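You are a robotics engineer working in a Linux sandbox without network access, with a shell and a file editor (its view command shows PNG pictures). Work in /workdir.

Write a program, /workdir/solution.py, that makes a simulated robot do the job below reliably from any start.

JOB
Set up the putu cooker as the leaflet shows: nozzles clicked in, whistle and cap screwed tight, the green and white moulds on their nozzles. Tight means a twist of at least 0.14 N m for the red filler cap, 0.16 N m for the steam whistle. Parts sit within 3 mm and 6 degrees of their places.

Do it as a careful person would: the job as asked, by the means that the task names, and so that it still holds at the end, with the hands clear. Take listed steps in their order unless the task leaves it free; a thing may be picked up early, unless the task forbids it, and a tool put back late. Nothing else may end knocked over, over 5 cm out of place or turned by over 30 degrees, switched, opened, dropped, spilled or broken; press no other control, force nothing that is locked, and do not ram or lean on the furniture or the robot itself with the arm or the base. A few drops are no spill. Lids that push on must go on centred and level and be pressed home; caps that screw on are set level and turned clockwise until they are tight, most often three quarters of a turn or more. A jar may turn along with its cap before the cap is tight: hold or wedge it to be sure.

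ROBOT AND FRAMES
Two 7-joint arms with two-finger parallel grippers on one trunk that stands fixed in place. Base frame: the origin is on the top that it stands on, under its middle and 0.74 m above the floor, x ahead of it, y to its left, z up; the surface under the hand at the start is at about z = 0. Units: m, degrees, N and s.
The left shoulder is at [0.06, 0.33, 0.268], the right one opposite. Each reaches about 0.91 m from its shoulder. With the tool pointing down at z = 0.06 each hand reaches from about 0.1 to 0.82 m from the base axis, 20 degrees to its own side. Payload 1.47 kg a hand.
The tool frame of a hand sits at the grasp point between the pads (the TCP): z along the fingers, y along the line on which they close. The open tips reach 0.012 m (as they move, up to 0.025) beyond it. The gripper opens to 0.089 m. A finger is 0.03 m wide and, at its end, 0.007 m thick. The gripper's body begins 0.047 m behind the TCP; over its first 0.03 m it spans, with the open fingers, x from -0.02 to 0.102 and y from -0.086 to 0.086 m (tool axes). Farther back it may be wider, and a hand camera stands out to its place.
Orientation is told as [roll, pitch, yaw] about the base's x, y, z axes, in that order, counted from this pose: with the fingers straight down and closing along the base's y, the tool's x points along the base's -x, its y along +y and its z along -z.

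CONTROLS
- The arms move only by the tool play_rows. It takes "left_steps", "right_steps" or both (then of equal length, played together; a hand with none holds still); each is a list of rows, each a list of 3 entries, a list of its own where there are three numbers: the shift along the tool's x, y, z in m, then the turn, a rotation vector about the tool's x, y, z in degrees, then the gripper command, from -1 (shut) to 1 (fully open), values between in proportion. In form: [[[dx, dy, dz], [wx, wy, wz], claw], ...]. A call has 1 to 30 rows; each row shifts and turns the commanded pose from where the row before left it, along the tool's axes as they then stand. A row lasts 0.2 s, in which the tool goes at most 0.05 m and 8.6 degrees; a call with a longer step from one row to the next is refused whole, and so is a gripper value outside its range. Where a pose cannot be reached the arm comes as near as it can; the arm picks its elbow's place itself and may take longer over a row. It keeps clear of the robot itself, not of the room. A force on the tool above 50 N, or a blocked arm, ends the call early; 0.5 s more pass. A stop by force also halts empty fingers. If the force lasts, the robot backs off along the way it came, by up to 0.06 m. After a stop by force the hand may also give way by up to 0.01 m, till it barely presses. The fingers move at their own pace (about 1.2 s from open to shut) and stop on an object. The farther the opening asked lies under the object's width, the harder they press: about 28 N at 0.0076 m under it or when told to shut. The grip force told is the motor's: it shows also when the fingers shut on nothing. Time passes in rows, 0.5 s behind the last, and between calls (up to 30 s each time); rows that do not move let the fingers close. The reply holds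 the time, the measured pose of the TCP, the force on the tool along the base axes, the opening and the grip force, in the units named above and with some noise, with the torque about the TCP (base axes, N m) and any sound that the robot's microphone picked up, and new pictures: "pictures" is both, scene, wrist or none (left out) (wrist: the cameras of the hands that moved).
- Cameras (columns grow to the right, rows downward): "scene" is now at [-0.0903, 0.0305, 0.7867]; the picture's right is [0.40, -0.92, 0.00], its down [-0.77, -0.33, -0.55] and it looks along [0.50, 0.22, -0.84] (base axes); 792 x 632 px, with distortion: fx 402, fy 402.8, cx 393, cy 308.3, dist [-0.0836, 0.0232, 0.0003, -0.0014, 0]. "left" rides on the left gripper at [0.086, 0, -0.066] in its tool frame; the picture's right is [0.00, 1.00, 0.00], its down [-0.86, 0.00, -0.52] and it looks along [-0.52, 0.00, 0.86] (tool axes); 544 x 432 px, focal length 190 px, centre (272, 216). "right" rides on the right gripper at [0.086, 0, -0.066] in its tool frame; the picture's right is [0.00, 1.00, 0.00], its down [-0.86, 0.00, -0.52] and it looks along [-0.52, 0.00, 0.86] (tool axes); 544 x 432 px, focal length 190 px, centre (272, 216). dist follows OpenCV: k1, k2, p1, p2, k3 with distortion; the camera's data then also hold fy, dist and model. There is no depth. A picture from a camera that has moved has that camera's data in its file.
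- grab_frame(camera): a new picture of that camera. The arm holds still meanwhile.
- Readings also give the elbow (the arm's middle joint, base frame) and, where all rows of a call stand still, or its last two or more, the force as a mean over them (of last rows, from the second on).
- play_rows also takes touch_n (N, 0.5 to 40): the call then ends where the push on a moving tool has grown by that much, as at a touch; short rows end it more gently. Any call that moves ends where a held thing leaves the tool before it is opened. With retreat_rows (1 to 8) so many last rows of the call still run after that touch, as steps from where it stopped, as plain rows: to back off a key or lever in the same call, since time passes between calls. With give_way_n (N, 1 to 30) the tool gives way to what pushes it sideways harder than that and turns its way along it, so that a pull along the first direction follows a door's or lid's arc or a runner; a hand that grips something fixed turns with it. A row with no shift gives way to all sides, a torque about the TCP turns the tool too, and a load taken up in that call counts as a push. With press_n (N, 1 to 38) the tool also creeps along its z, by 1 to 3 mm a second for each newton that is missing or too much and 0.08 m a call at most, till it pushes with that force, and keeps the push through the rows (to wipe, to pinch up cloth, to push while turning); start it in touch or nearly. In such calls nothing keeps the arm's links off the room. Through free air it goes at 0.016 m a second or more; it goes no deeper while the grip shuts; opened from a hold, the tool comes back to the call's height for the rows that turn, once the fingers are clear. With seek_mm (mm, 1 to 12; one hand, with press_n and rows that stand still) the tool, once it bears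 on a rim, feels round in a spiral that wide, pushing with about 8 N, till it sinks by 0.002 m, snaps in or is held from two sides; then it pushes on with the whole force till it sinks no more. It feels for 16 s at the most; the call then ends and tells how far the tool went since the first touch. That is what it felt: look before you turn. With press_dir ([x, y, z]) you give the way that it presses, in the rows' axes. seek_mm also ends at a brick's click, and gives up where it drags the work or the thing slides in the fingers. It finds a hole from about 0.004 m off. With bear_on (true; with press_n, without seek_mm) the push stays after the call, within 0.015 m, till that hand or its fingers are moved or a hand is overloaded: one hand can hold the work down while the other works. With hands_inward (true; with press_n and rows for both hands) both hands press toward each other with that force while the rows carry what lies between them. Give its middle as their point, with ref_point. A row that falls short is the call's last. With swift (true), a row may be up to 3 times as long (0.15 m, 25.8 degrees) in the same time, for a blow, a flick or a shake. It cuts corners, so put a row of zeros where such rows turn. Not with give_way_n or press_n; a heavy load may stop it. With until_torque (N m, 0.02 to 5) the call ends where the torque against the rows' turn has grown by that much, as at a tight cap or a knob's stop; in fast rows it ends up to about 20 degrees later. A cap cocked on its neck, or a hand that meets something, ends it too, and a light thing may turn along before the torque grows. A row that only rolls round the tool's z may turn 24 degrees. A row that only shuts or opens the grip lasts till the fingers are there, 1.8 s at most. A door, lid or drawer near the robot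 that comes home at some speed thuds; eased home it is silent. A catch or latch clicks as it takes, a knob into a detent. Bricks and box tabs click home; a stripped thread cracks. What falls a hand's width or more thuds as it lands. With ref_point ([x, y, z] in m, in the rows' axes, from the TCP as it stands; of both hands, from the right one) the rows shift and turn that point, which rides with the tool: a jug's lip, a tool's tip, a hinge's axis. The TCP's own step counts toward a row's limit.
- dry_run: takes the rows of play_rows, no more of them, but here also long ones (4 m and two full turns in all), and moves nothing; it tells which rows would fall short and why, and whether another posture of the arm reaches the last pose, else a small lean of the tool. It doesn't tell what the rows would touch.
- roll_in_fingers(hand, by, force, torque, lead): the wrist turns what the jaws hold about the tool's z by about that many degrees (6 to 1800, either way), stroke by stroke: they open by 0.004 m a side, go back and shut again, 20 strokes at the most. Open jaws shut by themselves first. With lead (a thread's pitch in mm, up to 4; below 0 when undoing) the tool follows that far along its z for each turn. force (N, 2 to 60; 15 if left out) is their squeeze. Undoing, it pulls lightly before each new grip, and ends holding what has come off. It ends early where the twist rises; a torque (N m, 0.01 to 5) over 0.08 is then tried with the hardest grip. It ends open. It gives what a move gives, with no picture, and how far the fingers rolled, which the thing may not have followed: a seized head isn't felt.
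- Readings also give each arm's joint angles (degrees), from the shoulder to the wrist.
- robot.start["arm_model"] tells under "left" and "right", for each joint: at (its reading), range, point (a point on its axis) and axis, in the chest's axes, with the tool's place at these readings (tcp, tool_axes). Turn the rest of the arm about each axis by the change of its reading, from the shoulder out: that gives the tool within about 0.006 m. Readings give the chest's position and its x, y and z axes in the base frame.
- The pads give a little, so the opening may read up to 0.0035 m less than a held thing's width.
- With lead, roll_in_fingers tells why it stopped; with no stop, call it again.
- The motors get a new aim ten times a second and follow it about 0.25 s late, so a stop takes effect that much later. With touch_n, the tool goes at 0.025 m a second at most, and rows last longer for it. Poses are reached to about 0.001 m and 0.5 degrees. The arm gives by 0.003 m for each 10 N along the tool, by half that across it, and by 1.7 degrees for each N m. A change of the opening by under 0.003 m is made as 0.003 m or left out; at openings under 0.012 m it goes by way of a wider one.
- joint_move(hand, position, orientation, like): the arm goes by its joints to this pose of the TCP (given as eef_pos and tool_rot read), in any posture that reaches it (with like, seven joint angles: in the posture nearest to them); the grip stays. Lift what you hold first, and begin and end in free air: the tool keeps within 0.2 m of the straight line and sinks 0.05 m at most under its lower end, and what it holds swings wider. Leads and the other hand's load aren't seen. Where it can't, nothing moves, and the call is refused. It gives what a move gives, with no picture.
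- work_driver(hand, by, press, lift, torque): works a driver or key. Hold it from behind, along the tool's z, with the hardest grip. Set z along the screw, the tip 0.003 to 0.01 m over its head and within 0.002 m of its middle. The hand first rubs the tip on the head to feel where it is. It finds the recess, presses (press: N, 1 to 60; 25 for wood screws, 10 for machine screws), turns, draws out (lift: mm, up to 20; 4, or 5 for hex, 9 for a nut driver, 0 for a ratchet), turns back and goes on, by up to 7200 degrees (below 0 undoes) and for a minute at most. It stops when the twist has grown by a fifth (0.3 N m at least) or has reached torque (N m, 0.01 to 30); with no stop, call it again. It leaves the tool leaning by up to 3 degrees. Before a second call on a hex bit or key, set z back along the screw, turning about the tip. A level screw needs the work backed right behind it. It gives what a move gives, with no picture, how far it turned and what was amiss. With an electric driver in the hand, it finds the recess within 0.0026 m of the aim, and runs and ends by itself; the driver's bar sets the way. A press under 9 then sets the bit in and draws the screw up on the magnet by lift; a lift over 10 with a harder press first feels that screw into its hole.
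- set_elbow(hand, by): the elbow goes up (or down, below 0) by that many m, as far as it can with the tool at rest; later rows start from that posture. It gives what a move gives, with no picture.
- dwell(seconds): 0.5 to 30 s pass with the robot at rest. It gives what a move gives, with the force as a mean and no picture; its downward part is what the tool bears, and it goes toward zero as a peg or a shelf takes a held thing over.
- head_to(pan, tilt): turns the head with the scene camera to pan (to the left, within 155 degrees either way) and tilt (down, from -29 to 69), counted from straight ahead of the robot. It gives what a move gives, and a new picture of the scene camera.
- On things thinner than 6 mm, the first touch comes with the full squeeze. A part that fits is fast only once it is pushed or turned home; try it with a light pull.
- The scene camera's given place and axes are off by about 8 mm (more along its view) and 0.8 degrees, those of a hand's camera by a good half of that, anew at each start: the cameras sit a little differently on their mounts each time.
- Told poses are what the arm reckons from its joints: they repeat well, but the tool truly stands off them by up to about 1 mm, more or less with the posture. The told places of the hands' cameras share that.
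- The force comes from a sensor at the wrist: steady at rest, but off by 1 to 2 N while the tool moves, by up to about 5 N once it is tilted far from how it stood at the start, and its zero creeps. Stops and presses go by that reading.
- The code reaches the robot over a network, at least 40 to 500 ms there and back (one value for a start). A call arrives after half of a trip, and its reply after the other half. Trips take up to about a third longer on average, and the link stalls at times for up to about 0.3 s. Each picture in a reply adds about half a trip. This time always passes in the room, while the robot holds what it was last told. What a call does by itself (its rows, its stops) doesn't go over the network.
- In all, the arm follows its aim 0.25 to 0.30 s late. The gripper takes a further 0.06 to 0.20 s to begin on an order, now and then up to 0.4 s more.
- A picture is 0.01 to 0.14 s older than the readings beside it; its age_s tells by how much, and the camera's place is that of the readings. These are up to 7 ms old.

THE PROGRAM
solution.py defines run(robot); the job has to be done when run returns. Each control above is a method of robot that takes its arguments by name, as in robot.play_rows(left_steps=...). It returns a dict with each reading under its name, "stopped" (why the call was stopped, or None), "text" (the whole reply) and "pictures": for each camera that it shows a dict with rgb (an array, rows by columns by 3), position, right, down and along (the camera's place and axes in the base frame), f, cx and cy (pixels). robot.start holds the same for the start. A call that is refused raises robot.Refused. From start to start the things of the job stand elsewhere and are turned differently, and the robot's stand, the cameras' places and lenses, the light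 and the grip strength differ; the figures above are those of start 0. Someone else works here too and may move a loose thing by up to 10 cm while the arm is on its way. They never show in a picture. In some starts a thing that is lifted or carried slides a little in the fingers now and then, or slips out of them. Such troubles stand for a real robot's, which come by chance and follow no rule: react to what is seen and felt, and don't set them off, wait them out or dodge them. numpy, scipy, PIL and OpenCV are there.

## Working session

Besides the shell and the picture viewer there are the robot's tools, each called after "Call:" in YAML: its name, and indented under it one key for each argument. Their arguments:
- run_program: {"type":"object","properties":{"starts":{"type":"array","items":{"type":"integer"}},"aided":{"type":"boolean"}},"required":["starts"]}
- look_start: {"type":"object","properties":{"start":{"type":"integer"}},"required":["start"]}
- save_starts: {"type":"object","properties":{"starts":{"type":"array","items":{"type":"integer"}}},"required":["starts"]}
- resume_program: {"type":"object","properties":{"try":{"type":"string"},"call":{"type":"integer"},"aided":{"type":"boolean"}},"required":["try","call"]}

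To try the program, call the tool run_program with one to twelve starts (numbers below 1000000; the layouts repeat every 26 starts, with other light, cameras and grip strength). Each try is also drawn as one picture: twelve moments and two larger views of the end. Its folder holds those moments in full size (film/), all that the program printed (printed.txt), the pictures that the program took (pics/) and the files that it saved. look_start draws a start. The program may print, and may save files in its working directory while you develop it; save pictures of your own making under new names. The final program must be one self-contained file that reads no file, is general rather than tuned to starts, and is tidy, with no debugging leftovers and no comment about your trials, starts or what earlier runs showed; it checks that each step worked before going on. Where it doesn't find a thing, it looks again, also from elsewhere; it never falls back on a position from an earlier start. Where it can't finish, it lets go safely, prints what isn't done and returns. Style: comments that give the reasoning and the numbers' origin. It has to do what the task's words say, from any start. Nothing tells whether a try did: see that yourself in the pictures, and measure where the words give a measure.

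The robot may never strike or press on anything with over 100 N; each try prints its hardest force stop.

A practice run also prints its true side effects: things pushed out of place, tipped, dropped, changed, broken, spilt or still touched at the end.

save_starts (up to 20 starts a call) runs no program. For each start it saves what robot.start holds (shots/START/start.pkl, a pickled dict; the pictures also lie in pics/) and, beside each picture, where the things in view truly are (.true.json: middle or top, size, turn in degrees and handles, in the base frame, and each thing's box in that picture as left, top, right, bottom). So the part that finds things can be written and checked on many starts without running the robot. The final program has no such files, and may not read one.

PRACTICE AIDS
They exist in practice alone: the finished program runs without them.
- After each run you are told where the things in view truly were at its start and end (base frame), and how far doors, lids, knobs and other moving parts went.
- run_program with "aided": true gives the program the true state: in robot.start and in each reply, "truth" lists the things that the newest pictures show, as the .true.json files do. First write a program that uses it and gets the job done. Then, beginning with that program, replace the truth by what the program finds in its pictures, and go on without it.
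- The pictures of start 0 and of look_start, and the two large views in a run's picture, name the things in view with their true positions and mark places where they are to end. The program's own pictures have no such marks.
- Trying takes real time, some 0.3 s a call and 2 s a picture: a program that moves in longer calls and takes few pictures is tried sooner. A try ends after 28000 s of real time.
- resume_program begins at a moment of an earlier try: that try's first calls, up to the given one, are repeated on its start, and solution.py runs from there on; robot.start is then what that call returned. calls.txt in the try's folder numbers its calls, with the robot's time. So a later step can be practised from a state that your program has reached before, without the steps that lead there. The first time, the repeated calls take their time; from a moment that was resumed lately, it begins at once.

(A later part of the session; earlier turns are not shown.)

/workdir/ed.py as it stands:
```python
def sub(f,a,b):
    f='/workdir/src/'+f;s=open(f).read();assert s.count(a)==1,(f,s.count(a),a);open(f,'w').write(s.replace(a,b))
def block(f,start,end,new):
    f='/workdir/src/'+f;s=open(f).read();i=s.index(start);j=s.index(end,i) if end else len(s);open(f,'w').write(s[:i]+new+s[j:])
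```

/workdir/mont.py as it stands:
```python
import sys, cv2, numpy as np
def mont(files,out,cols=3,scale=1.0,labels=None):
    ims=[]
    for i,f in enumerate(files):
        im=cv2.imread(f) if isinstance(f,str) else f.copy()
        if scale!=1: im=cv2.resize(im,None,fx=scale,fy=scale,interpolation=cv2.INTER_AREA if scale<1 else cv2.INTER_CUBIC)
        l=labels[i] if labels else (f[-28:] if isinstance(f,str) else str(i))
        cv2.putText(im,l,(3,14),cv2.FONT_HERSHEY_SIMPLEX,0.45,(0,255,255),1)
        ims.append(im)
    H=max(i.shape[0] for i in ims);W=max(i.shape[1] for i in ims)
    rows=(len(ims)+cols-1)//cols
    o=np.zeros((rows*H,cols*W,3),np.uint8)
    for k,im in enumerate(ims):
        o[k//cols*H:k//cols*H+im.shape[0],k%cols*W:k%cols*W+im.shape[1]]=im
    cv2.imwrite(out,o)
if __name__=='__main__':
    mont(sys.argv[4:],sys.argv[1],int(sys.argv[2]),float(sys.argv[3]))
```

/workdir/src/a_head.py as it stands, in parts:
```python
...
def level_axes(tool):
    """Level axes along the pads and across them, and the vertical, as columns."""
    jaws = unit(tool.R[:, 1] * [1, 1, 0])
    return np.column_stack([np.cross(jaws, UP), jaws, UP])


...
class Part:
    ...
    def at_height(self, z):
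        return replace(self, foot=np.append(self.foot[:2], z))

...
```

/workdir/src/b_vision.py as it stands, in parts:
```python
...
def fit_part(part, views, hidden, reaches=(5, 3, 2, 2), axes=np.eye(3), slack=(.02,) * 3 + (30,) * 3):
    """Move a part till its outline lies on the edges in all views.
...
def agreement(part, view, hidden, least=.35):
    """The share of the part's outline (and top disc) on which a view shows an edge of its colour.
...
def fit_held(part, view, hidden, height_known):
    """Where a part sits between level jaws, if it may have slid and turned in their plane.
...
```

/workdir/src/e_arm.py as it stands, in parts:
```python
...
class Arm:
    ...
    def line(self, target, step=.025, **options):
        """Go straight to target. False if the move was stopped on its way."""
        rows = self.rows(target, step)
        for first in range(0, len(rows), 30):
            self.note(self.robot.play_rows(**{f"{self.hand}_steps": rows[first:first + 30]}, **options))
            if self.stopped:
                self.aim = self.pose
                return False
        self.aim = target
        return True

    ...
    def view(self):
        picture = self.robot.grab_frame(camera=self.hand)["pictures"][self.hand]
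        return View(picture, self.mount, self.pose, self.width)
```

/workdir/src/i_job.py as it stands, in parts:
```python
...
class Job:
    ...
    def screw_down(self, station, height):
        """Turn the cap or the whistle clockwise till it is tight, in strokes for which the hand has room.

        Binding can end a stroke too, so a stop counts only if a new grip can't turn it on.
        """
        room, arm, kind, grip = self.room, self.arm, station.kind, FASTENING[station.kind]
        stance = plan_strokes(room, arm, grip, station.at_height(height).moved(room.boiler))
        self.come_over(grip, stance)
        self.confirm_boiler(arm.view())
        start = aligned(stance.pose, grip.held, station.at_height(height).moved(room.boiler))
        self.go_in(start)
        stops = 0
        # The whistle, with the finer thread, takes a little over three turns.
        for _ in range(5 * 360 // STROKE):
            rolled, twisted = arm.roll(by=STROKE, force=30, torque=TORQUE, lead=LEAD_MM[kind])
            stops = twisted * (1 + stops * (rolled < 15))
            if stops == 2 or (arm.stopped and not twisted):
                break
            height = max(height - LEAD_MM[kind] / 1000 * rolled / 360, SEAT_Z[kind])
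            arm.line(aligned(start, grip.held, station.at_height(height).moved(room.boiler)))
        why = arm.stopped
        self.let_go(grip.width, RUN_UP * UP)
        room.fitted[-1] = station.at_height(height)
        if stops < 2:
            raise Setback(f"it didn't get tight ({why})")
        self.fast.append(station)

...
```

```bash
cd /workdir && cat src/b_vision.py
```

```text
# ---------------------------------------------------------------- pictures

def sample(image, uv):
    return map_coordinates(image, [uv[..., 1], uv[..., 0]], order=1, mode="nearest")


def ramp(value, low, high):
    return np.clip((value - low) / (high - low), 0, 1).astype(np.float32)


def fill_hull(mask, uv):
    """Paint the convex hull of these pixel places, to a sixteenth of a pixel."""
    corners = np.round(np.clip(uv, -2000, 3000) * 16).astype(np.int32)
    cv2.fillConvexPoly(mask, cv2.convexHull(corners), 1, shift=4)


def grown(mask, pixels):
    return cv2.dilate(mask, cv2.getStructuringElement(cv2.MORPH_ELLIPSE, (2 * pixels + 1,) * 2))


def white_balanced(rgb):
    """Take out the colour cast: the top and the boiler, which fill most of a picture, are grey."""
    log = np.log(rgb[::4, ::4] + 6).reshape(-1, 3)
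    chroma = (log[:, [0, 2]] - log[:, [1]])[log.mean(1) > math.log(55)]
    cast = np.array([.03, -.04])
    for radius in (.2, .12, .08, .06):
        near = chroma[np.linalg.norm(chroma - cast, axis=1) < radius]
        if len(near) > 50:
            cast = np.median(near, axis=0)
    return rgb * np.exp([-cast[0], 0, -cast[1]]).astype(np.float32)


class View:
    """A picture as a pinhole view, with maps (0 to 1) of the colours that matter."""

    def __init__(self, picture, mount, tool, width):
        self.focal = np.array([picture["f"], picture.get("fy", picture["f"])])
        self.middle = np.array([picture["cx"], picture["cy"]])
        rgb = picture["rgb"]
        axes = np.column_stack([picture["right"], picture["down"], picture["along"]])
        self.told = Pose(np.asarray(picture["position"], float), Rotation.from_matrix(axes).as_matrix())
        self.mount(mount)
        self.tool = tool
        self.shape = rgb.shape[:2]
        self.rgb = white_balanced(cv2.GaussianBlur(rgb.astype(np.float32), (0, 0), .7))
        self.grey = self.rgb.mean(2)
        r, g, b = cv2.split(self.rgb)
        # Brass and bamboo lack blue far more than wood does. Brightness counts only up to a
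        # middle grey, so that the pale highlights on brass still pass.
        yellow = (g - b - .5 * np.abs(r - g)) / (np.minimum(g, 120) + 10)
        self.brass = ramp(yellow, .16, .30) * ramp((r - g) / (g + 10), -.08, 0)
        self.bamboo = ramp(yellow, .09, .17) * ramp((r - g) / (g + 10), -.05, .03)
        self.red = ramp((r - g - np.abs(g - b)) / (r + 10), .18, .42)
        self.green = ramp((g - r) / (g + 10), .05, .2) * ramp((g - b) / (g + 10), .15, .3)
        self.wood = ramp((r - b) / (r + 10), .17, .27) * (1 - ramp(yellow, .14, .22)) * (1 - self.red)
        self.hidden = self._gripper_mask(width)

    def mount(self, error):
        """Correct the told pose by a shift and a small turn (rad), both in the camera's axes."""
        self.camera = self.told @ Pose(error[:3], Rotation.from_rotvec(error[3:]).as_matrix())

    def _gripper_mask(self, width):
        mask = np.zeros(self.shape, np.uint8)
        palm = lattice([-.02, .022], [-.086, .086], [-.075, -.045])
        for block in finger_blocks(width) + [palm]:
            fill_hull(mask, self.project(self.tool.apply(block)))
        return grown(mask, 4)

    def colour(self, kind):
        return {"cap": self.red, "mould": self.bamboo}.get(kind, self.brass)

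    def project(self, points):
        local = (points - self.camera.p) @ self.camera.R
        return local[..., :2] / np.maximum(local[..., 2:], .005) * self.focal + self.middle

    def on_level(self, uv, z):
        """Where the ray through a pixel meets the level z, or None if it runs too flat."""
        ray = unit(self.camera.R @ np.append((uv - self.middle) / self.focal, 1))
        return self.camera.p + ray * (z - self.camera.p[2]) / ray[2] if ray[2] < -.25 else None

    def scale(self, point):
        """Pixels to a metre at this point."""
        return self.focal[0] / max((point - self.camera.p) @ self.camera.R[:, 2], .005)

    def inside(self, uv, margin=3):
        return ((uv >= margin) & (uv <= np.array(self.shape[::-1]) - 1 - margin)).all(-1)

    def shows(self, points, hidden=None):
        uv = self.project(points)
        return self.inside(uv) & (sample(self.hidden if hidden is None else hidden, uv) == 0)

    def silhouette(self, part, corner=np.zeros(2), shape=None, zoom=1):
        """The part's mask, in the whole picture or in a window from corner on."""
        mask = np.zeros(shape or self.shape, np.uint8)
        rings = (self.project(part.rings(32)) - corner) * zoom
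        for lower, upper in zip(rings, rings[1:]):
            fill_hull(mask, np.vstack([lower, upper]))
        return mask

    def window(self, part, margin):
        """Corner and shape of the box of pixels round a part."""
        uv = np.clip(self.project(part.rings(12)).reshape(-1, 2), -150, np.array(self.shape[::-1]) + 150)
        corner = np.floor(uv.min(0) - margin).astype(int)
        return corner, tuple((np.ceil(uv.max(0) + margin).astype(int) - corner)[::-1])

    def cover(self, parts, blocks=()):
        """What is hidden, with these parts and convex blocks (by their corners) as well."""
        mask = np.zeros(self.shape, np.uint8)
        for part in parts:
            mask |= self.silhouette(part)
        for block in blocks:
            if ((block - self.camera.p) @ self.camera.R[:, 2]).min() > .01:
                fill_hull(mask, self.project(block))
        return grown(mask, 2) | self.hidden

    def rectified(self, image, xs, ys, z):
        """The image as seen on a grid of the level z (rows along x), and where it is known."""
        points = lattice(xs, ys, [z]).reshape(len(xs), len(ys), 3)
        return sample(image, self.project(points)), self.shows(points)


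def cut(image, corner, shape, outside):
    """A window of an image that may reach over its border."""
    shift = np.array([[1., 0, -corner[0]], [0, 1., -corner[1]]])
    return cv2.warpAffine(image, shift, shape[::-1], flags=cv2.INTER_NEAREST, borderValue=outside)


# ---------------------------------------------------------------- outlines

@dataclass
class Edges:
    """Points of a model, and the lines in a view on which they were seen."""
    view: View
    points: np.ndarray
    seen: np.ndarray
    normal: np.ndarray

    def misfit(self, motion=None):
        points = self.points if motion is None else motion.apply(self.points)
        return ((self.view.project(points) - self.seen) * self.normal).sum(1)


def across(view, points, tangents):
    """Pixel places of points on a curve, and the curve's unit normals in the picture."""
    uv = view.project(points)
    along = unit(view.project(points + 1e-4 * tangents) - uv)
    return uv, along[:, ::-1] * [1, -1]


def outline(part, view):
    """Points on the part's outline, their pixel places and their outward normals."""
    eye = part.pose.inverse().apply(view.camera.p)
    step = max(.0012, 2 / view.scale(part.centre))
    points, tangents = [], []
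    for radius, height in part.profile:
        ring = circle(radius, height, max(10, int(6.3 * radius / step)))
        points.append(ring)
        tangents.append(np.cross(UP, ring) / radius)
    for (r0, h0), (r1, h1) in zip(part.profile, part.profile[1:]):
        if h1 - h0 < .003:
            continue
        # A cone's two limbs lie where its tangent plane passes through the eye.
        cosine = (r0 - (r0 - r1) / (h1 - h0) * (eye[2] - h0)) / (math.hypot(*eye[:2]) + 1e-9)
        for side in (-1, 1) if abs(cosine) < 1 else ():
            a = math.atan2(eye[1], eye[0]) + side * math.acos(cosine)
            ends = np.array([[r * math.cos(a), r * math.sin(a), h] for r, h in ((r0, h0), (r1, h1))])
            limb = np.linspace(*ends, int((h1 - h0) / step) + 3)[1:-1]
            points.append(limb)
            tangents.append(np.tile(unit(ends[1] - ends[0]), (len(limb), 1)))
    points = part.pose.apply(np.vstack(points))
    uv, normal = across(view, points, np.vstack(tangents) @ part.pose.R.T)
    corner, shape = view.window(part, 5)
    mask = view.silhouette(part, corner, (3 * shape[0], 3 * shape[1]), zoom=3)
    covered = [sample(mask, (uv + k * normal - corner) * 3).astype(int) for k in (-.8, .8, -3, 3)]
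    flip = covered[1] > covered[0]
    keep = (covered[0] != covered[1]) & (np.where(flip, covered[2], covered[3]) == 0)
    return points[keep], uv[keep], np.where(flip[:, None], -normal, normal)[keep]


def search_lines(uv, normal, reach):
    """Places along each normal, a quarter pixel apart."""
    return uv[:, None] + np.arange(-reach, reach + .01, .25)[None, :, None] * normal[:, None]


def peaks(lines, strength, floor):
    """The strongest place on each line, between the samples, and whether it is a clear one."""
    rows, best = np.arange(len(lines)), strength.argmax(1)
    k = np.clip(best, 1, strength.shape[1] - 2)
    before, at, after = strength[rows, k - 1], strength[rows, k], strength[rows, k + 1]
    shift = np.clip(.5 * (before - after) / np.minimum(before - 2 * at + after, -1e-9), -1, 1)
    return lines[rows, k] + shift[:, None] * (lines[:, 1] - lines[:, 0]), (best == k) & (at > floor)


def colour_edges(view, colour, points, uv, normal, reach, hidden):
    """Where the colour ends along each normal; the steepest change in RGB pins the place."""
    keep = view.inside(uv) & (sample(hidden, uv) == 0)
    points, uv, normal = points[keep], uv[keep], normal[keep]
    lines, n = search_lines(uv, normal, reach), normal[:, None]
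    drop = sum(sample(colour, lines - k * n) - sample(colour, lines + k * n) for k in (1.5, 2.5)) / 2
    steep = np.sqrt(sum((sample(view.rgb[..., c], lines + .6 * n) - sample(view.rgb[..., c], lines - .6 * n)) ** 2
                        for c in range(3)))
    seen, clear = peaks(lines, ramp(drop, .25, .8) * steep, 2)
    clear &= sample(hidden, seen + 2 * normal) == 0
    return Edges(view, points[clear], seen[clear], normal[clear])


def level_circle(view, centre, radius, axes=np.eye(3)):
    """Points of a circle, their pixel places and their outward normals."""
    ring = circle(radius, 0, 32)
    points = centre + ring @ axes.T
    uv, normal = across(view, points, np.cross(UP, ring) / radius @ axes.T)
    return points, uv, normal * np.sign(((uv - view.project(centre)) * normal).sum(1))[:, None]


def rim_edges(view, centre, radius, reach, hidden):
    """Where the rim of a dark, level opening shows as a step in brightness."""
    points, uv, normal = level_circle(view, centre, radius)
    keep = view.inside(uv) & (sample(hidden, uv) == 0)
    points, uv, normal = points[keep], uv[keep], normal[keep]
    lines, n = search_lines(uv, normal, reach), normal[:, None]
    rise = sample(view.grey, lines + .6 * n) - sample(view.grey, lines - .6 * n)
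    seen, clear = peaks(lines, rise, 5)
    return Edges(view, points[clear], seen[clear], normal[clear])


def top_disc(part, view):
    """The rim of a nozzle's black opening or a mould's dough, if the top faces the camera.

    The normals point inwards, that is, out of the part's colour.
    """
    if part.kind not in TOP_DISC or unit(view.camera.p - part.top) @ part.axis < .45:
        return None
    if TOP_DISC[part.kind] * view.scale(part.top) < 2.5:
        return None
    points, uv, normal = level_circle(view, part.top, TOP_DISC[part.kind], part.pose.R)
    return points, uv, -normal


def part_edges(part, view, reach, hidden):
    curves = [outline(part, view), top_disc(part, view)]
    return [colour_edges(view, view.colour(part.kind), *curve, reach, hidden) for curve in curves if curve]


def robust_fit(residuals, size, scale):
    return least_squares(residuals, np.zeros(size), loss="cauchy", f_scale=scale, x_scale=1e-3, max_nfev=12).x


def fit_part(part, views, hidden, reaches=(5, 3, 2, 2), axes=np.eye(3), slack=(.02,) * 3 + (30,) * 3):
    """Move a part till its outline lies on the edges in all views.

    slack tells how far it is expected to shift along and turn about the axes;
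    0 holds it. A move of that size weighs as much as a misfit of five pixels.
    """
    first, slack = part, np.array(slack, float) * np.repeat([1, math.pi / 180], 3)
    free = np.flatnonzero(slack)
    total = np.zeros(len(free))

    def motion(x):
        full = np.zeros(6)
        full[free] = x
        R = Rotation.from_rotvec(axes @ full[3:]).as_matrix()
        return Pose(first.centre + axes @ full[:3] - R @ first.centre, R)

    for reach in reaches:
        edges = [e for view, mask in zip(views, hidden) for e in part_edges(part, view, reach, mask)]
        if sum(len(e.points) for e in edges) < 12:
            break
        back = motion(total).inverse()

        def residuals(x):
            step = motion(total + x) @ back
            prior = np.repeat((total + x) / slack[free], 25)
            return np.concatenate([e.misfit(step) for e in edges] + [prior])

        total = total + robust_fit(residuals, len(free), reach / 3)
        part = first.moved(motion(total))
    return part


def agreement(part, view, hidden, least=.35):
    """The share of the part's outline (and top disc) on which a view shows an edge of its colour.

    Edges may lie 1.2 pixels or 0.9 mm off. None if the view shows under 12 points of it, or
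    less than the share least.
    """
    tolerance = max(1.2, .0009 * view.scale(part.centre))
    shown = borne_out = total = 0
    for points, uv, normal in filter(None, (outline(part, view), top_disc(part, view))):
        keep = view.inside(uv) & (sample(hidden, uv) == 0) & (sample(hidden, uv + 3 * normal) == 0)
        edges = colour_edges(view, view.colour(part.kind), points[keep], uv[keep], normal[keep],
                             tolerance + 1, hidden)
        borne_out += ramp(np.abs(edges.misfit()), tolerance + .5, tolerance - .5).sum()
        shown, total = shown + keep.sum(), total + len(uv)
    return float(borne_out / shown) if shown >= max(12, least * total) else None


def support(part, views, hidden):
    """The agreement over the views that show the part, with weight on the worst, and their number."""
    scores = [s for s in (agreement(part, v, h) for v, h in zip(views, hidden)) if s is not None]
    return ((np.mean(scores) + min(scores)) / 2 if scores else 0.), len(scores)


def fit_held(part, view, hidden, height_known):
    """Where a part sits between level jaws, if it may have slid and turned in their plane.

    The grasp tells its place to within 1 mm, and the few edges between the fingers can mislead.
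    So a larger move counts only if the view bears it out far better.
    """
    axes = level_axes(view.tool)

    def fitted(ahead, up, tilt):
        guess = part.centred(part.centre + axes @ [ahead, 0, up], turn(axes[:, 1], tilt) @ part.axis)
        fit = fit_part(guess, [view], [hidden], (4, 2, 2), axes, (.003, .001, 0 if height_known else .003, 0, 6, 0))
        moved = max(math.dist(fit.foot, part.foot), math.dist(fit.top, part.top))
        return (agreement(fit, view, hidden, .15) or 0) - 15 * moved, moved, fit

    best = fitted(0, 0, 0)
    if best[0] < .6:
        guesses = product((-.004, 0, .004), (0,) if height_known else (-.008, -.004, 0, .004), (-10, 0, 10))
        best = max([best] + [fitted(*guess) for guess in guesses], key=lambda entry: entry[0])
    score, moved, fit = best
    return fit if moved < .001 or score > max(.5, (agreement(part, view, hidden, 0) or 0) + .3) else part


# The tilts in which each part rests on a flat surface or against an edge.
REST_TILTS = {"cap": (0, 28, 60, 90), "whistle": (0, 75, 97, 115), "nozzle": (0, 35, 65, 95, 123),
              "mould": (0, 90)}


def match_part(kind, views, hidden, near, reach, levels):
    """The best match for a part with its middle within reach of near, at one of these heights.

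    For each axis the outline is slid over every view at once; the best few are then fitted.
    Returns the part and its support.
    """
    steps = np.arange(-reach, reach + 1e-6, .002)
    centres = lattice(near[0] + steps, near[1] + steps, levels)
    middle = centres.mean(0)
    maps = []
    for view, mask in zip(views, hidden):
        shifts = view.project(centres) - view.project(middle)
        evidence = (2 * view.colour(kind) - 1) * (mask == 0)
        maps.append((view, evidence.astype(np.float32), shifts, int(min(np.abs(shifts).max(), 120)) + 2))
    ranked = []
    for tilt in REST_TILTS[kind]:
        for azimuth in np.linspace(0, 360, max(1, round(18 * math.sin(math.radians(tilt)))), endpoint=False):
            guess = Part(kind, middle, UP).centred(middle, direction(tilt, azimuth))
            total = np.zeros(len(centres))
            for view, evidence, shifts, pad in maps:
                corner, shape = view.window(guess, 4)
                mask = view.silhouette(guess, corner, shape)
                field = cut(evidence, corner - pad, (shape[0] + 2 * pad, shape[1] + 2 * pad), 0)
                scores = cv2.matchTemplate(field, mask.astype(np.float32), cv2.TM_CCORR)
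                total += sample(scores, shifts + pad) / view.scale(middle) ** 2
            ranked.append((total.max(), guess.centred(centres[total.argmax()], guess.axis)))
    ranked.sort(key=lambda entry: -entry[0])
    tried = []
    for _, guess in ranked:
        if len(tried) < 3 and all(angle_between(guess.axis, other.axis) > 30 for other in tried):
            tried.append(guess)
    fits = [fit_part(guess, views, hidden) for guess in tried]
    return max(((part, support(part, views, hidden)[0]) for part in fits), key=lambda entry: entry[1])
```

```bash
cd /workdir && cat src/c_boiler.py src/g_survey.py; cat dev.py resume.py sm.py
```

```text
# ---------------------------------------------------------------- finding the boiler

CELL = .002     # the grid on which pictures are laid flat


def grid_about(centre, reach):
    """The grid's x and y values within reach (one number, or one for each) of a place."""
    return [c + np.arange(-r, r + 1e-6, CELL) for c, r in zip(centre, np.broadcast_to(reach, 2))]


def ring_mean(image, inner, outer):
    """The mean between two radii round each cell of the grid."""
    steps = np.arange(-round(outer / CELL), round(outer / CELL) + 1) * CELL
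    radius = np.hypot(*np.meshgrid(steps, steps))
    kernel = ((radius >= inner) & (radius <= outer)).astype(np.float32)
    return cv2.filter2D(image, -1, kernel / kernel.sum())


def mark_map(view, mark, xs, ys):
    """How much each place looks like this fitting or part seen from above: 0 to 1, a third where unseen."""
    if mark.kind in ("socket", "neck"):
        grey, known = view.rectified(view.grey, xs, ys, mark.top[2])
        radii = (.004, .007, .016) if mark.kind == "socket" else (.009, .014, .024)
        darkness = 1 - ring_mean(grey, 0, radii[0]) / (ring_mean(grey, *radii[1:]) + 8)
        likeness = ramp(darkness, .05, .7)
    else:
        colour, known = view.rectified(view.colour(mark.kind), xs, ys, mark.centre[2])
        radius = np.median(mark.profile[:, 0])
        likeness = ramp(ring_mean(colour, 0, radius) - 2 * ring_mean(colour, 3 * radius, 4 * radius), 0, 1)
    return np.where(known, np.sqrt(likeness), 1 / 3).astype(np.float32)


def marks_of(fitted):
    """The topmost thing at each of the lid's six places."""
    return list({tuple(part.foot[:2]): part for part in FITTINGS + fitted}.values())


def spot_boiler(view, fitted, centre, reach, yaws):
    """Slide and turn the pattern of the lid's six marks over the flattened view: the best pose and its score."""
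    xs, ys = grid_about(centre, np.add(reach, .09))
    marks = marks_of(fitted)
    maps = {kind: mark_map(view, mark, xs, ys) for kind, mark in {mark.kind: mark for mark in marks}.items()}
    # A camera that is not yet calibrated misjudges the pattern's size by a cell or two.
    maps = {kind: (likeness + grown(likeness, 1) + grown(likeness, 2)) / 3 for kind, likeness in maps.items()}
    rim, best = round(.09 / CELL), (-1, None)
    for yaw in yaws:
        total = 0
        for mark in marks:
            i, j = np.round(turn(UP, yaw) @ mark.foot / CELL).astype(int)[:2] + rim
            total = total + maps[mark.kind][i:i + len(xs) - 2 * rim, j:j + len(ys) - 2 * rim]
        i, j = np.unravel_index(total.argmax(), total.shape)
        if total[i, j] > best[0]:
            best = total[i, j], flat_pose(xs[i + rim], ys[j + rim], yaw)
    return best[1], float(best[0]) / len(marks)


def spot_again(view, boiler, fitted, reach):
    """The same within reach and 15 degrees of an earlier pose."""
    return spot_boiler(view, fitted, boiler.p, reach, boiler.yaw + np.arange(-15, 16, 1.5))


def boiler_guesses(views, fitted):
    """Each view's best pose for the boiler; those that the other views bear out come first."""
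    guesses = [spot_boiler(view, fitted, view.tool.p, .35, np.arange(0, 360, 3))[0] for view in views]
    guesses.sort(key=lambda guess: -sum(spot_again(view, guess, fitted, .012)[1] for view in views))
    return [guess for k, guess in enumerate(guesses)
            if all(np.linalg.norm(guess.apply(STUD + (0,)) - other.apply(STUD + (0,))) > .03 for other in guesses[:k])]


def mark_centres(view, boiler, fitted):
    """Where each mark shows best within 8 mm of its place, as a pair of crossed edges."""
    edges = []
    for mark in (mark.moved(boiler) for mark in marks_of(fitted)):
        xs, ys = grid_about(mark.foot, .04)
        likeness = mark_map(view, mark, xs, ys).ravel()
        places = lattice(xs, ys, [(mark.top if mark.kind in ("socket", "neck") else mark.centre)[2]])
        likeness[np.linalg.norm(places - places.mean(0), axis=1) > .0081] = 0
        if likeness.max() > .55:
            seen = view.project(places[likeness > .9 * likeness.max()].mean(0))
            edges.append(Edges(view, np.tile(places.mean(0), (2, 1)), np.tile(seen, (2, 1)), np.eye(2)))
    return edges


def boiler_edges(view, boiler, fitted, reach, held=None):
    """The edges of the six marks in a view: the dark bores and neck, or the outlines of what covers them."""
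    marks = [mark.moved(boiler) for mark in marks_of(fitted)]
    in_hand = [held.moved(view.tool)] if held else []
    edges = []
    for mark in marks:
        nearer = [other for other in marks if other is not mark and other.kind in SEAT_Z]
        hidden = view.cover(nearer + in_hand)
        if mark.kind in ("socket", "neck"):
            # Seen at more than 50 degrees, a bore shows mostly its shiny wall.
            if mark.kind == "neck" or angle_between(unit(view.camera.p - mark.top), UP) < 50:
                edges.append(rim_edges(view, mark.top, TOP_DISC[mark.kind], reach, hidden))
        elif view.shows(mark.top[None])[0]:
            edges += part_edges(mark, view, reach, hidden)
    return edges


def matches(views, boiler, fitted, held=None):
    """For each mark that fits in a view, its number of edge points within 1.2 pixels of their places: 12 or more."""
    counts = [(np.abs(e.misfit()) < 1.2).sum() for view in views for e in boiler_edges(view, boiler, fitted, 2.5, held)]
    return [count for count in counts if count >= 12]


def nudged(boiler, x):
    """The boiler's pose after a shift by x[0], x[1] and a turn that moves its far marks by x[2]."""
    return boiler @ flat_pose(x[0], x[1], math.degrees(x[2] / .08))


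def fit_boiler(views, boiler, fitted, held):
    """The boiler's pose from these views, beginning within a few millimetres; and the matches for it."""
    for reach in (5, 3, 2, 1.5):
        edges, back = [e for view in views for e in boiler_edges(view, boiler, fitted, reach, held)], boiler.inverse()
        boiler = nudged(boiler, robust_fit(
            lambda x: np.concatenate([e.misfit(nudged(boiler, x) @ back) for e in edges] + [x / .002]), 3, reach / 3))
    return boiler, matches(views, boiler, fitted, held)


def track_boiler(views, boiler, fitted, held):
    """The boiler's pose, if it is still within 25 mm and 15 degrees of the last one; else None.

    Chance matches have a dozen or two of points each, true ones from 30 to over 100.
    """
    guesses = [boiler] + [spot_again(view, boiler, fitted, .025)[0] for view in views]
    pose, counts = max((fit_boiler(views, guess, fitted, held) for guess in guesses), key=lambda fit: sum(fit[1]))
    return pose if sum(count >= 25 for count in counts) >= 3 else None


def calibrate(views, boiler, fitted):
    """How the camera sits on its mount, and the boiler's pose, from views of it from several sides.

    A wrong mount shifts the boiler in a way that turns with the hand, so the two can be told apart;
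    the known size of the pattern gives the camera's height. None if under three views bear it out.
    """
    mount = np.zeros(6)
    for view in views:
        view.mount(mount)
    poses = [spot_again(view, boiler, fitted, .03)[0] for view in views]
    for reach in (None, None, 4, 3, 2, 1.5, 1.5):
        edges = [(e, pose.inverse()) for view, pose in zip(views, poses) for e in
                 (boiler_edges(view, pose, fitted, reach) if reach else mark_centres(view, pose, fitted))]

        def residuals(x):
            for view in views:
                view.mount(mount + x[3:])
            pose = nudged(boiler, x)
            # The mount is told to be off by about 3 mm and 0.005 rad in each axis.
            prior = (mount + x[3:]) / np.repeat([.003, .005], 3)
            return np.concatenate([e.misfit(pose @ back) for e, back in edges] + [np.repeat(prior / 4, 16)])

        x = robust_fit(residuals, 9, reach / 3 if reach else 4)
        residuals(x)
        mount, boiler = mount + x[3:], nudged(boiler, x)
        poses = [boiler] * len(views)
    good = sum(len(matches([view], boiler, fitted)) >= 3 for view in views)
    return (mount, boiler) if good >= 3 else None


# ---------------------------------------------------------------- finding the board and the parts

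def flattened(views, images, xs, ys, z):
    """The mean of the views' images on the level z, and how many views show each cell."""
    seen = [view.rectified(image, xs, ys, z) for view, image in zip(views, images)]
    count = sum(known.astype(np.float32) for _, known in seen)
    return sum(values * known for values, known in seen) / np.maximum(count, 1), count


def find_board(views, centre, reach, yaws):
    """The pose of the wooden rectangle with no wood round it, or None."""
    xs, ys = grid_about(centre, reach + .2)
    wood, _ = flattened(views, [view.wood for view in views], xs, ys, BOARD_Z)
    inner = np.round(np.multiply(BOARD_HALF, 2 / CELL)).astype(int)[::-1] | 1
    outer, best = inner + 20, (.45, None)
    for yaw in yaws:
        # Resample so that the board's axes run along the rows and columns.
        R, middle = turn(UP, yaw)[:2, :2], (np.array(wood.shape) - 1) / 2
        warp = np.column_stack([R[::-1, ::-1], (middle - R @ middle)[::-1]])
        turned = cv2.warpAffine(wood, warp, wood.shape[::-1], flags=cv2.INTER_LINEAR | cv2.WARP_INVERSE_MAP)
        within, around = (cv2.boxFilter(turned, -1, tuple(size), normalize=False) for size in (inner, outer))
        score = within / inner.prod() - (around - within) / (outer.prod() - inner.prod())
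        cell = np.unravel_index(score.argmax(), score.shape)
        if score[cell] > best[0]:
            best = score[cell], flat_pose(*([xs[0], ys[0]] + (R @ (cell - middle) + middle) * CELL), yaw)
    if best[1] is None:
        return None

    def paleness(board):
        """The pegs are paler than the board, and stand on one half of it."""
        rims = board.apply(np.vstack([circle(.008, PROFILES["peg"][-1, 1] + BOARD_Z, 12) + [*xy, 0] for xy in PEGS]))
        return sum((sample(view.grey, view.project(rims)) * view.shows(rims)).sum()
                   / max(view.shows(rims).sum(), 1) for view in views)

    return max(best[1], best[1] @ flat_pose(0, 0, 180), key=paleness)


def find_back(views, board):
    """The x at which the shelves begin, or None.

    Laid flat, wood that stands higher shows farther from the camera, so the nearest wood behind
    the board is the foot of a shelf.
    """
    xs, ys = grid_about(board.p + [.35, -.1, 0], (.2, .4))
    wood, _ = flattened(views, [view.wood for view in views], xs, ys, 0)
    off_board = Block(board, BOARD_HALF, BOARD_Z).distance(lattice(xs, ys, [0])).reshape(wood.shape) > .025
    solid = cv2.erode(((wood > .45) & off_board).astype(np.uint8), np.ones((5, 5), np.uint8))
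    rows = np.flatnonzero(solid.any(1))
    # The erosion takes off two cells, and the shadow under a shelf up to five.
    return xs[rows[0]] - 7 * CELL if len(rows) else None


def find_tray(parts):
    """The tray's pose from the moulds, which stand in it in a square 0.08 wide; None if they don't."""
    feet = np.array([part.foot[:2] for part in parts if part.kind == "mould" and part.tilt < 10]).reshape(-1, 2)
    for a, b in combinations(feet, 2):
        if abs(math.dist(a, b) - .08 * math.sqrt(2)) < .008:
            return flat_pose(*(a + b) / 2, math.degrees(math.atan2(*(b - a)[::-1])) + 45)
    return None


def dough_at(part, views, hidden):
    """The colour of the dough that the views show at the mould's top; "" if they show none there."""
    disc = part.pose.apply(np.vstack([circle(r, part.height, 12) for r in (.003, .006, .009)]))
    votes = {"": .4}
    for view, mask in zip(views, hidden):
        if unit(view.camera.p - part.top) @ part.axis > .35 and view.shows(disc, mask).all():
            uv = view.project(disc)
            green = sample(view.green, uv)
            # White dough is about as bright as the top; the mould's open foot is dark or yellow.
            white = ramp(sample(view.grey, uv) / np.median(view.grey), .6, .9) * (1 - sample(view.brass, uv)) * (1 - green)
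            for name, share in (("green", green.mean()), ("white", white.mean())):
                votes[name] = max(votes.get(name, 0), share)
    return max(votes, key=votes.get)


def finished(room, part, views, hidden):
    """A fitted part set exactly upright if it nearly is, with its dough; and its support.

    A part that would float or be sunk into what it lies on has no support.
    """
    score = support(part, views, hidden)[0]
    if part.kind == "mould":
        ends = [part, part.centred(part.centre, -part.axis)]
        ends = [replace(end, dough=dough_at(end, views, hidden)) for end in ends]
        part = max(ends, key=lambda end: (bool(end.dough), end.axis[2] > .5))
        part = replace(part, dough=part.dough or ends[0].dough)
    if part.tilt < 10:
        level = fit_part(part.centred(part.centre, UP), views, hidden, (3, 2), slack=(.02,) * 3 + (0,) * 3)
        level_score = support(level, views, hidden)[0]
        if level_score > score - .08:
            part, score = level, level_score
    points = part.rings(8)
    gap = np.min([points[..., 2]] + [block.distance(points) for block in room.supports()])
    return part, score if -.008 < gap < .02 else 0.


def refit(room, part, views):
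    """A known part, fitted anew; its support and the number of views that show its place."""
    hidden = [room.hidden(view, part.centre, part.kind, part) for view in views]
    count = support(part, views, hidden)[1]
    if count < 2:
        return part, 0., count
    fit, score = finished(room, fit_part(part, views, hidden), views, hidden)
    return replace(fit, dough=fit.dough or part.dough), score, count


def colour_spots(room, views, centre, reach):
    """Places at which all views show a part's colour that no known part explains: (score, point, colour)."""
    xs, ys = (values[::2] for values in grid_about(centre, reach))
    known = [part for part in room.loose + room.pegs() + room.on_boiler() if part.kind not in ("socket", "neck")]
    free = [1 - view.cover(known) for view in views]
    ground = np.zeros(len(xs) * len(ys))
    for block in room.supports():
        ground[block.distance(lattice(xs, ys, [0])) < 0] = block.height
    spots = []
    for colour, height in product(("red", "yellow"), (.010, .020, .032)):
        points = np.column_stack([lattice(xs, ys), ground + height])
        total = count = 0
        for view, unexplained in zip(views, free):
            image = view.red if colour == "red" else np.maximum(view.brass, view.bamboo)
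            shown = view.shows(points, 1 - unexplained)
            total, count = total + sample(image, view.project(points)) * shown, count + shown
        score = np.where((count >= 2) & (points[:, 0] < room.back + .02), total / np.maximum(count + .3, 1), 0)
        score = cv2.blur(score.reshape(len(xs), len(ys)).astype(np.float32), (3, 3))
        peak = ((score >= grown(score, 3)) & (score > .5)).ravel()
        spots += [(value, point, colour) for value, point in zip(score.ravel()[peak], points[peak])]
    return sorted(spots, key=lambda spot: -spot[0])


def identify(room, views, point, colour):
    """The part that best explains a spot of colour, and its support."""
    views = sorted((v for v in views if v.shows(point[None])[0]), key=lambda v: -v.scale(point))[:4]
    ground, best = room.ground(point), (None, 0.)
    for kind in (kind for kind in SEAT_Z if COLOURS[kind] == colour):
        hidden = [room.hidden(view, point, kind) for view in views]
        levels = ground + np.arange(.014 if kind == "mould" else .004, .043, .003)
        part, _ = match_part(kind, views, hidden, point, .024 if kind == "mould" else .018, levels)
        best = max(best, finished(room, part, views, hidden), key=lambda entry: entry[1])
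    return best


def notice(room, views, centre, reach):
    """Bring the list of loose parts up to date within reach of a place. Returns those seen there now."""
    def refit_all(least):
        seen = []
        for part in [p for p in room.loose if (np.abs(p.centre - centre)[:2] < reach).all()]:
            fit, score, count = refit(room, part, views)
            if count >= 2:
                room.loose.remove(part)
            if score > least:
                room.loose.append(fit)
                seen.append(fit)
        return seen

    refit_all(.55)
    tried = []
    for _ in range(16):
        spots = [spot for spot in colour_spots(room, views, centre, reach)
                 if all(np.linalg.norm((spot[1] - point)[:2]) > .015 for point in tried)]
        if not spots:
            break
        tried.append(spots[0][1])
        part, score = identify(room, views, *spots[0][1:])
        if score > .35 and all(np.linalg.norm(part.centre - other.centre) > .015 for other in room.loose):
            room.loose.append(part)
    # Parts that hide each other fit better now that all of them are known.
    return refit_all(.45)
import pickle,json,glob,types,sys,time,cv2,numpy as np
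from mont import mont
np.set_printoptions(precision=4,suppress=True,linewidth=170)
S=types.ModuleType('S');sys.modules['S']=S
exec(compile(''.join(open(f).read() for f in sorted(glob.glob('/workdir/src/*.py'))),'S','exec'),S.__dict__)
from scipy.spatial.transform import Rotation as Rot
def toolpose(d,h): return S.Pose(np.array(d[h+'_eef_pos']),Rot.from_euler('xyz',d[h+'_tool_rot'],degrees=True).as_matrix()@S.TOOL_DOWN)
def start(s): return pickle.load(open(f'/workdir/shots/{s}/start.pkl','rb'))
def truths(s):
    th={}
    for c in ['scene','left','right']:
        for t in json.load(open(f'/workdir/shots/{s}/pics/000_{c}.true.json'))['things']: th[(t['name'],tuple(t['centre']))]=t
    return list(th.values())
def bgr(v): return np.clip(v.rgb[:,:,::-1],0,255).astype(np.uint8).copy()
def overlay(v,parts,at=None,size=200,zoom=3,hid=None):
    im=cv2.resize(bgr(v),None,fx=zoom,fy=zoom,interpolation=cv2.INTER_CUBIC)
    for p in parts:
        m=v.silhouette(p,np.full(2,-(zoom-1)/2/zoom),im.shape[:2],zoom);cv2.drawContours(im,cv2.findContours(m,0,1)[0],-1,(255,255,0),1)
    m=cv2.resize(v.hidden if hid is None else hid,None,fx=zoom,fy=zoom,interpolation=0);cv2.drawContours(im,cv2.findContours(m,1,1)[0],-1,(255,0,255),1)
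    if at is None: return im
    c=(v.project(at)*zoom).astype(int);return S.cut(im,c-size//2,(size,size),0)
STARTS=[1,2,3,5,7,8,10,14]
def data(s): return pickle.load(open(f'/workdir/data/D{s}.pkl','rb'))
def view(d,m=np.zeros(6)): return S.View(d['pic'],m,S.Pose(d['p'],d['R']),d['w'])
def alltruth(D):
    th={}
    for d in D:
        for t in d['truth']: th[(t['name'],tuple(np.round(t['centre'],2)))]=t
    return list(th.values())
def one(D,n): return [t for t in alltruth(D) if t['name']==n][0]

def _part(t): return None if t is None else S.Part(*t)
def _pose(t): return None if t is None else S.Pose(*t)
def rundir(r): return glob.glob(f'/workdir/runs/{r}*')[0]
def runviews(r): return pickle.load(open(rundir(r)+'/views.pkl','rb'))
def rview(r,d):
    f=pics(r)[d['k']-1][:-4];j=json.load(open(f+'.json'))
    j['rgb']=cv2.imread(f+'.png')[:,:,::-1];return S.View(j,d['mount'],S.Pose(*d['pose']),d['w'])
def rroom(d):
    room=S.Room([np.array([.06,.33,.268]),np.array([.06,-.33,.268])]);room.boiler=_pose(d['boiler']);room.board=_pose(d['board']);room.back=d['back']
    room.loose=[_part(p) for p in d['loose']];room.fitted=[_part(p) for p in d['fitted']];return room
def pics(r): return sorted((f for f in glob.glob(rundir(r)+'/pics/*.png') if '/000_' not in f),key=lambda f:int(f.split('/')[-1].split('_')[0]))
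import io
def snaps(r): return pickle.load(open(rundir(r)+'/snaps.pkl','rb'))
def loadjob(r,n):
    sn=[s for s in snaps(r) if s[0]<=n][-1]
    class U(pickle.Unpickler):
        def persistent_load(s,k): return S.STATIONS[k] if isinstance(k,int) else None if k=='robot' else getattr(S,k)
    return U(io.BytesIO(sn[2])).load(),S.STATIONS[sn[1]]
# python3 resume.py RUN CALL NSTATIONS [extra.py]: build a solution that goes on from the last step boundary <= CALL
import sys,pickle,base64,os
sn=[s for s in pickle.load(open(f'runs/{sys.argv[1]}/snaps.pkl','rb')) if s[0]<=int(sys.argv[2])][-1]
open('p.py','w').write(f'SNAP=({sn[0]},{sn[1]},{base64.b64encode(sn[2])!r},{sys.argv[3]})\n')
os.system('python3 build.py dbg.py p.py '+' '.join(sys.argv[4:]));print('resume at call',sn[0],'station',sn[1])
# short summary of a run's log: only the unusual lines
import sys,re,glob
for f in sorted(glob.glob(f'/workdir/runs/{sys.argv[1]}*/log.txt')):
    print('==',f.split('/')[-2]);L=open(f).read().split('\n');touch=0;last=''
    for l in L:
        keep=any(k in l for k in('SETBACK','STOPPED','REFUSED','relayed','end cpu','INJECT')) or ('heard' in l and 'snap' not in l)
        m=re.search(r'sight.*?(True|False) .*?score (\S+) dfoot \[(.*?)\] dpitch (\S+)',l)
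        if m: keep=m[1]=='False' or (m[2]!='None' and float(m[2])<.6) or max(abs(float(x)) for x in m[3].split())>2 or abs(float(m[4]))>4 or 'sight ()' not in l
        m=re.search(r'prior err\[(.*?)\] tilt (\S+)/(\S+)',l)
        if m: e=[float(x) for x in m[1].split()];keep=keep or max(abs(e[0]),abs(e[1]))>2 or not -4<e[2]<2.2 or abs(float(m[2])-float(m[3]))>4
        if 'touch 3' in l: touch+=1
        if 'inspect' in l or 'closed' in l:
            if touch>2: print('   pecks',touch)
            touch=0
        m=re.search(r'closed.*pitch (\S+).*lean (\d+)',l)
        if m: keep=abs(int(m[1]))>30 or int(m[2])>40
        m=re.search(r'inspect.*score (\S+)',l)
        if m: keep=float(m[1])<.6
        if ' rolled' in l and int(l.split('rolled')[1].split()[0])>15: keep=True
        if keep and l[18:60]!=last: print(l[:int(sys.argv[2]) if len(sys.argv)>2 else 190]);last=l[18:60]
```

```bash
cd /workdir && cat > e1.py <<'EOF'
from ed import *
block('b_vision.py','def fit_held','# The tilts in which each part rests','''def fit_held(part, view, hidden, height_known):
    """Where a part sits between level jaws, if it may have slid down between them.

    The grasp tells its place to within 1 mm, and the few edges between the fingers can mislead.
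    So a larger move counts only if the view bears it out far better.
    """
    def fitted(drop):
        fit = fit_part(part.at_height(part.foot[2] - drop), [view], [hidden], (4, 2, 2), level_axes(view.tool),
                       (.0015, .001, 0 if height_known else .003, 0, 2, 0))
        moved = max(math.dist(fit.foot, part.foot), math.dist(fit.top, part.top))
        return (agreement(fit, view, hidden, .15) or 0) - 15 * moved, moved, fit

    best = fitted(0)
    if best[0] < .6 and not height_known:
        best = max(best, *map(fitted, (.003, .006, .009)), key=lambda entry: entry[0])
    score, moved, fit = best
    return fit if moved < .001 or score > max(.5, (agreement(part, view, hidden, 0) or 0) + .3) else part


''')
sub('i_job.py','stops * (rolled < 15))','stops * (rolled < 35))')
sub('i_job.py',"""Binding can end a stroke too, so a stop counts only if a new grip can't turn it on.
""","""Binding can end a stroke too, so a stop counts only if a new grip can't turn it on by more
        than the give of the pads and the wrist, which is some 25 degrees.
""")
sub('e_arm.py','''                self.aim = self.pose
                return False
        self.aim = target''','''                self.aim = self.pose
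                # With an empty hand, that only means that the fingers have come off what they touched.
                return not self.held and "left the tool" in self.stopped and self.line(target, step, **options)
        self.aim = target''')
EOF
python3 e1.py; grep -n "SETBACK\|found\|survey\|searched" runs/027_start10/log.txt | cut -c1-260 | head -20; echo; grep -n "SETBACK\|found\|searched\|heard" runs/027_start11/log.txt | cut -c1-220 | sed -n 8,22p; cat t14.py
```

```text
2:[36 p13 66s] survey B[0.3313 0.0007] 176.48 err[ 0.3 -0.3] back 0.547 tray [ 0.3982 -0.286   0.    ] 10 [('green mould', [0.369, -0.238, 0.041], 0), ('white mould', [0.446, -0.257, 0.04], 0), ('green mould', [0.35, -0.316, 0.041], 0), ('white mould', [0.428,
3:[43 p16 78s] found cap [0.209  0.2329 0.0183] 0 err[ 0.  -0.1 -0.7] tilt 0.0/0
12:[112 p29 276s] found whistle [0.1721 0.3222 0.0121] 96 err[1.1 0.2 1.1] tilt 95.8/96
13:[112 p29 276s] SETBACK whistle there is no way to take the whistle @ ['pick_up', 'plan_pick']
14:[122 p32 293s] found whistle [0.1716 0.3231 0.0111] 96 err[0.6 1.1 0.1] tilt 95.9/96
15:[122 p32 293s] SETBACK whistle there is no way to take the whistle @ ['pick_up', 'plan_pick']
16:[129 p35 305s] found whistle [0.172  0.3226 0.012 ] 96 err[1.  0.6 1. ] tilt 95.6/96
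17:[129 p35 305s] SETBACK whistle there is no way to take the whistle @ ['pick_up', 'plan_pick']
18:[136 p38 315s] found whistle [0.1721 0.3222 0.0118] 96 err[1.1 0.2 0.8] tilt 95.5/96
19:[136 p38 315s] SETBACK whistle there is no way to take the whistle @ ['pick_up', 'plan_pick']
20:[143 p41 325s] found whistle [0.1722 0.3226 0.0126] 95 err[1.2 0.6 1.6] tilt 95.3/96
21:[152 p42 342s] SETBACK whistle the fingers didn't close on it as they should @ ['pick_up']
22:[159 p45 351s] found whistle [0.1722 0.3226 0.0121] 95 err[1.2 0.6 1.1] tilt 95.0/96
23:[159 p45 351s] SETBACK whistle there is no way to take the whistle @ ['pick_up', 'plan_pick']
24:[167 p48 361s] found whistle [0.1716 0.3228 0.0106] 97 err[ 0.6  0.8 -0.4] tilt 96.6/96
25:[167 p48 361s] SETBACK whistle there is no way to take the whistle @ ['pick_up', 'plan_pick']
26:[175 p51 373s] found whistle [0.1719 0.3221 0.0118] 96 err[0.9 0.1 0.8] tilt 95.8/96
27:[175 p51 373s] SETBACK whistle there is no way to take the whistle @ ['pick_up', 'plan_pick']
28:[182 p54 384s] found whistle [0.172  0.3228 0.0124] 95 err[1.  0.8 1.4] tilt 94.8/96
29:[182 p54 384s] SETBACK whistle there is no way to take the whistle @ ['pick_up', 'plan_pick']

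35:[269 p53 643s]    heard snap play_rows
38:[283 p58 666s] found nozzle [0.3577 0.5356 0.0284] 0 err[-0.3 -0.4 -0.6] tilt 0.0/0
45:[314 p63 725s]    heard snap play_rows
48:[329 p68 748s] found nozzle [0.2349 0.5638 0.0185] 0 err[-0.1 -0.2 -0.5] tilt 0.0/0
54:[361 p73 810s]    heard snap play_rows
57:[376 p78 833s] found nozzle [0.3855 0.2717 0.0166] 125 err[-0.5  0.7  0.6] tilt 124.9/123
58:[376 p78 833s] SETBACK nozzle there is no way to take the nozzle @ ['pick_up', 'plan_pick']
59:[391 p85 858s]  searched [('green mould', [0.373, -0.103, 0.041], 0), ('white mould', [0.45, -0.084, 0.041], 0), ('green mould', [0.393, -0.181, 0.042], 0), ('white mould', [0.471, -0.16, 0.041], 0), ('nozzle', [0.385
60:[399 p88 871s] found nozzle [0.3851 0.271  0.0151] 123 err[-0.9  0.  -0.9] tilt 122.9/123
61:[399 p88 871s] SETBACK nozzle there is no way to take the nozzle @ ['pick_up', 'plan_pick']
62:[406 p91 885s] found nozzle [0.3852 0.2705 0.0154] 125 err[-0.8 -0.5 -0.6] tilt 124.8/123
63:[406 p91 885s] SETBACK nozzle there is no way to take the nozzle @ ['pick_up', 'plan_pick']
64:[422 p98 911s]  searched [('green mould', [0.373, -0.103, 0.041], 0), ('white mould', [0.45, -0.084, 0.041], 0), ('green mould', [0.393, -0.181, 0.042], 0), ('white mould', [0.471, -0.16, 0.041], 0), ('nozzle', [0.385
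65:[454 p113 957s]  searched [('green mould', [0.373, -0.103, 0.041], 0), ('white mould', [0.45, -0.084, 0.041], 0), ('green mould', [0.393, -0.181, 0.042], 0), ('white mould', [0.471, -0.16, 0.041], 0), ('nozzle', [0.38
66:[460 p116 966s] found nozzle [0.3849 0.2714 0.0171] 124 err[-1.1  0.4  1.1] tilt 124.2/123
from dev import *
KIND={'steam nozzle':'nozzle','steam whistle':'whistle','red filler cap':'cap'}
def pitch(g): return round(np.degrees(np.arctan2(g.held.axis[0],-g.held.axis[2])))
class FA:
    def __init__(s,st,h): s.chain=S.Chain(st,h);s.hand=h
def rest(kind,xy,tilt,az,z):
    p=S.Part(kind,np.zeros(3),S.UP).centred(np.r_[xy,0.],S.direction(tilt,az));return p.at_height(p.foot[2]+z-p.rings()[...,2].min())
def mkroom(s):
    st=start(s);T=truths(s);arms=[FA(st,h) for h in ('left','right')];room=S.Room([a.chain.shoulder for a in arms])
    g=lambda n:[S.flat_pose(*t['centre'][:2],t['yaw']) for t in T if t['name']==n]
    room.boiler=g('putu boiler')[0];room.board=(g('nozzle board') or [None])[0];room.back=.55 if s!=8 else .40
    return room,arms,T
if __name__=='__main__':
  for k in S.HOLDS:
    t=time.time();G=S.grips_for(k);print(k,len(G),round(time.time()-t,1),sorted({(g.width,pitch(g)) for g in G}).__len__(),[ (w,min(pitch(g) for g in G if g.width==w),max(pitch(g) for g in G if g.width==w)) for w in {g.width for g in G}])
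  rng=np.random.default_rng(1)
  for s in [int(a) for a in sys.argv[1:]] or range(16):
    room,arms,T=mkroom(s);out=[];t0=time.time()
    for t in T:
        k=KIND.get(t['name'])
        if k:
            p=S.Part(k,np.zeros(3),S.UP).centred(np.array(t['centre']),S.direction(t['tilt'],rng.uniform(0,360)));low=min(q[2]-room.ground(q) for q in p.rings().reshape(-1,3));room.loose.append(p.at_height(p.foot[2]-low))
    for stn in S.STATIONS[:6]:
        c=[p for p in room.loose if p.kind==stn.kind]
        if not c: continue
        p=c[0];a=arms[0]
        try:
            g,sta=S.plan_pick(room,a,p,stn);c,fi,re=S.plan_places(room,a,[g],p,stn);rel=c[0]<fi.least[0];pl=(re if rel else fi).stance(0)
            F=lambda q:'F' if abs(q.joints[4])>120 and q.joints[5]<0 else '';L=lambda q:round(S.angle_between(-q.pose.R[:,2],S.UP))
            if p.tilt>1 or pitch(g): out.append(f"{p.kind[:3]} t{p.tilt:.0f} r{np.linalg.norm((p.centre-a.chain.shoulder)[:2]):.2f} w{g.width*1e3:.0f} p{pitch(g)} l{L(sta)}{F(sta)}/{L(pl)}{F(pl)} c{c[0]:.1f}"+(' RELAY' if rel else ''))
        except S.Setback as e: out.append(f'{p.kind} t{p.tilt:.0f} NONE')
        room.loose.remove(p);room.fitted.append(stn)
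    print(s,round(time.time()-t0),' | '.join(out))
```

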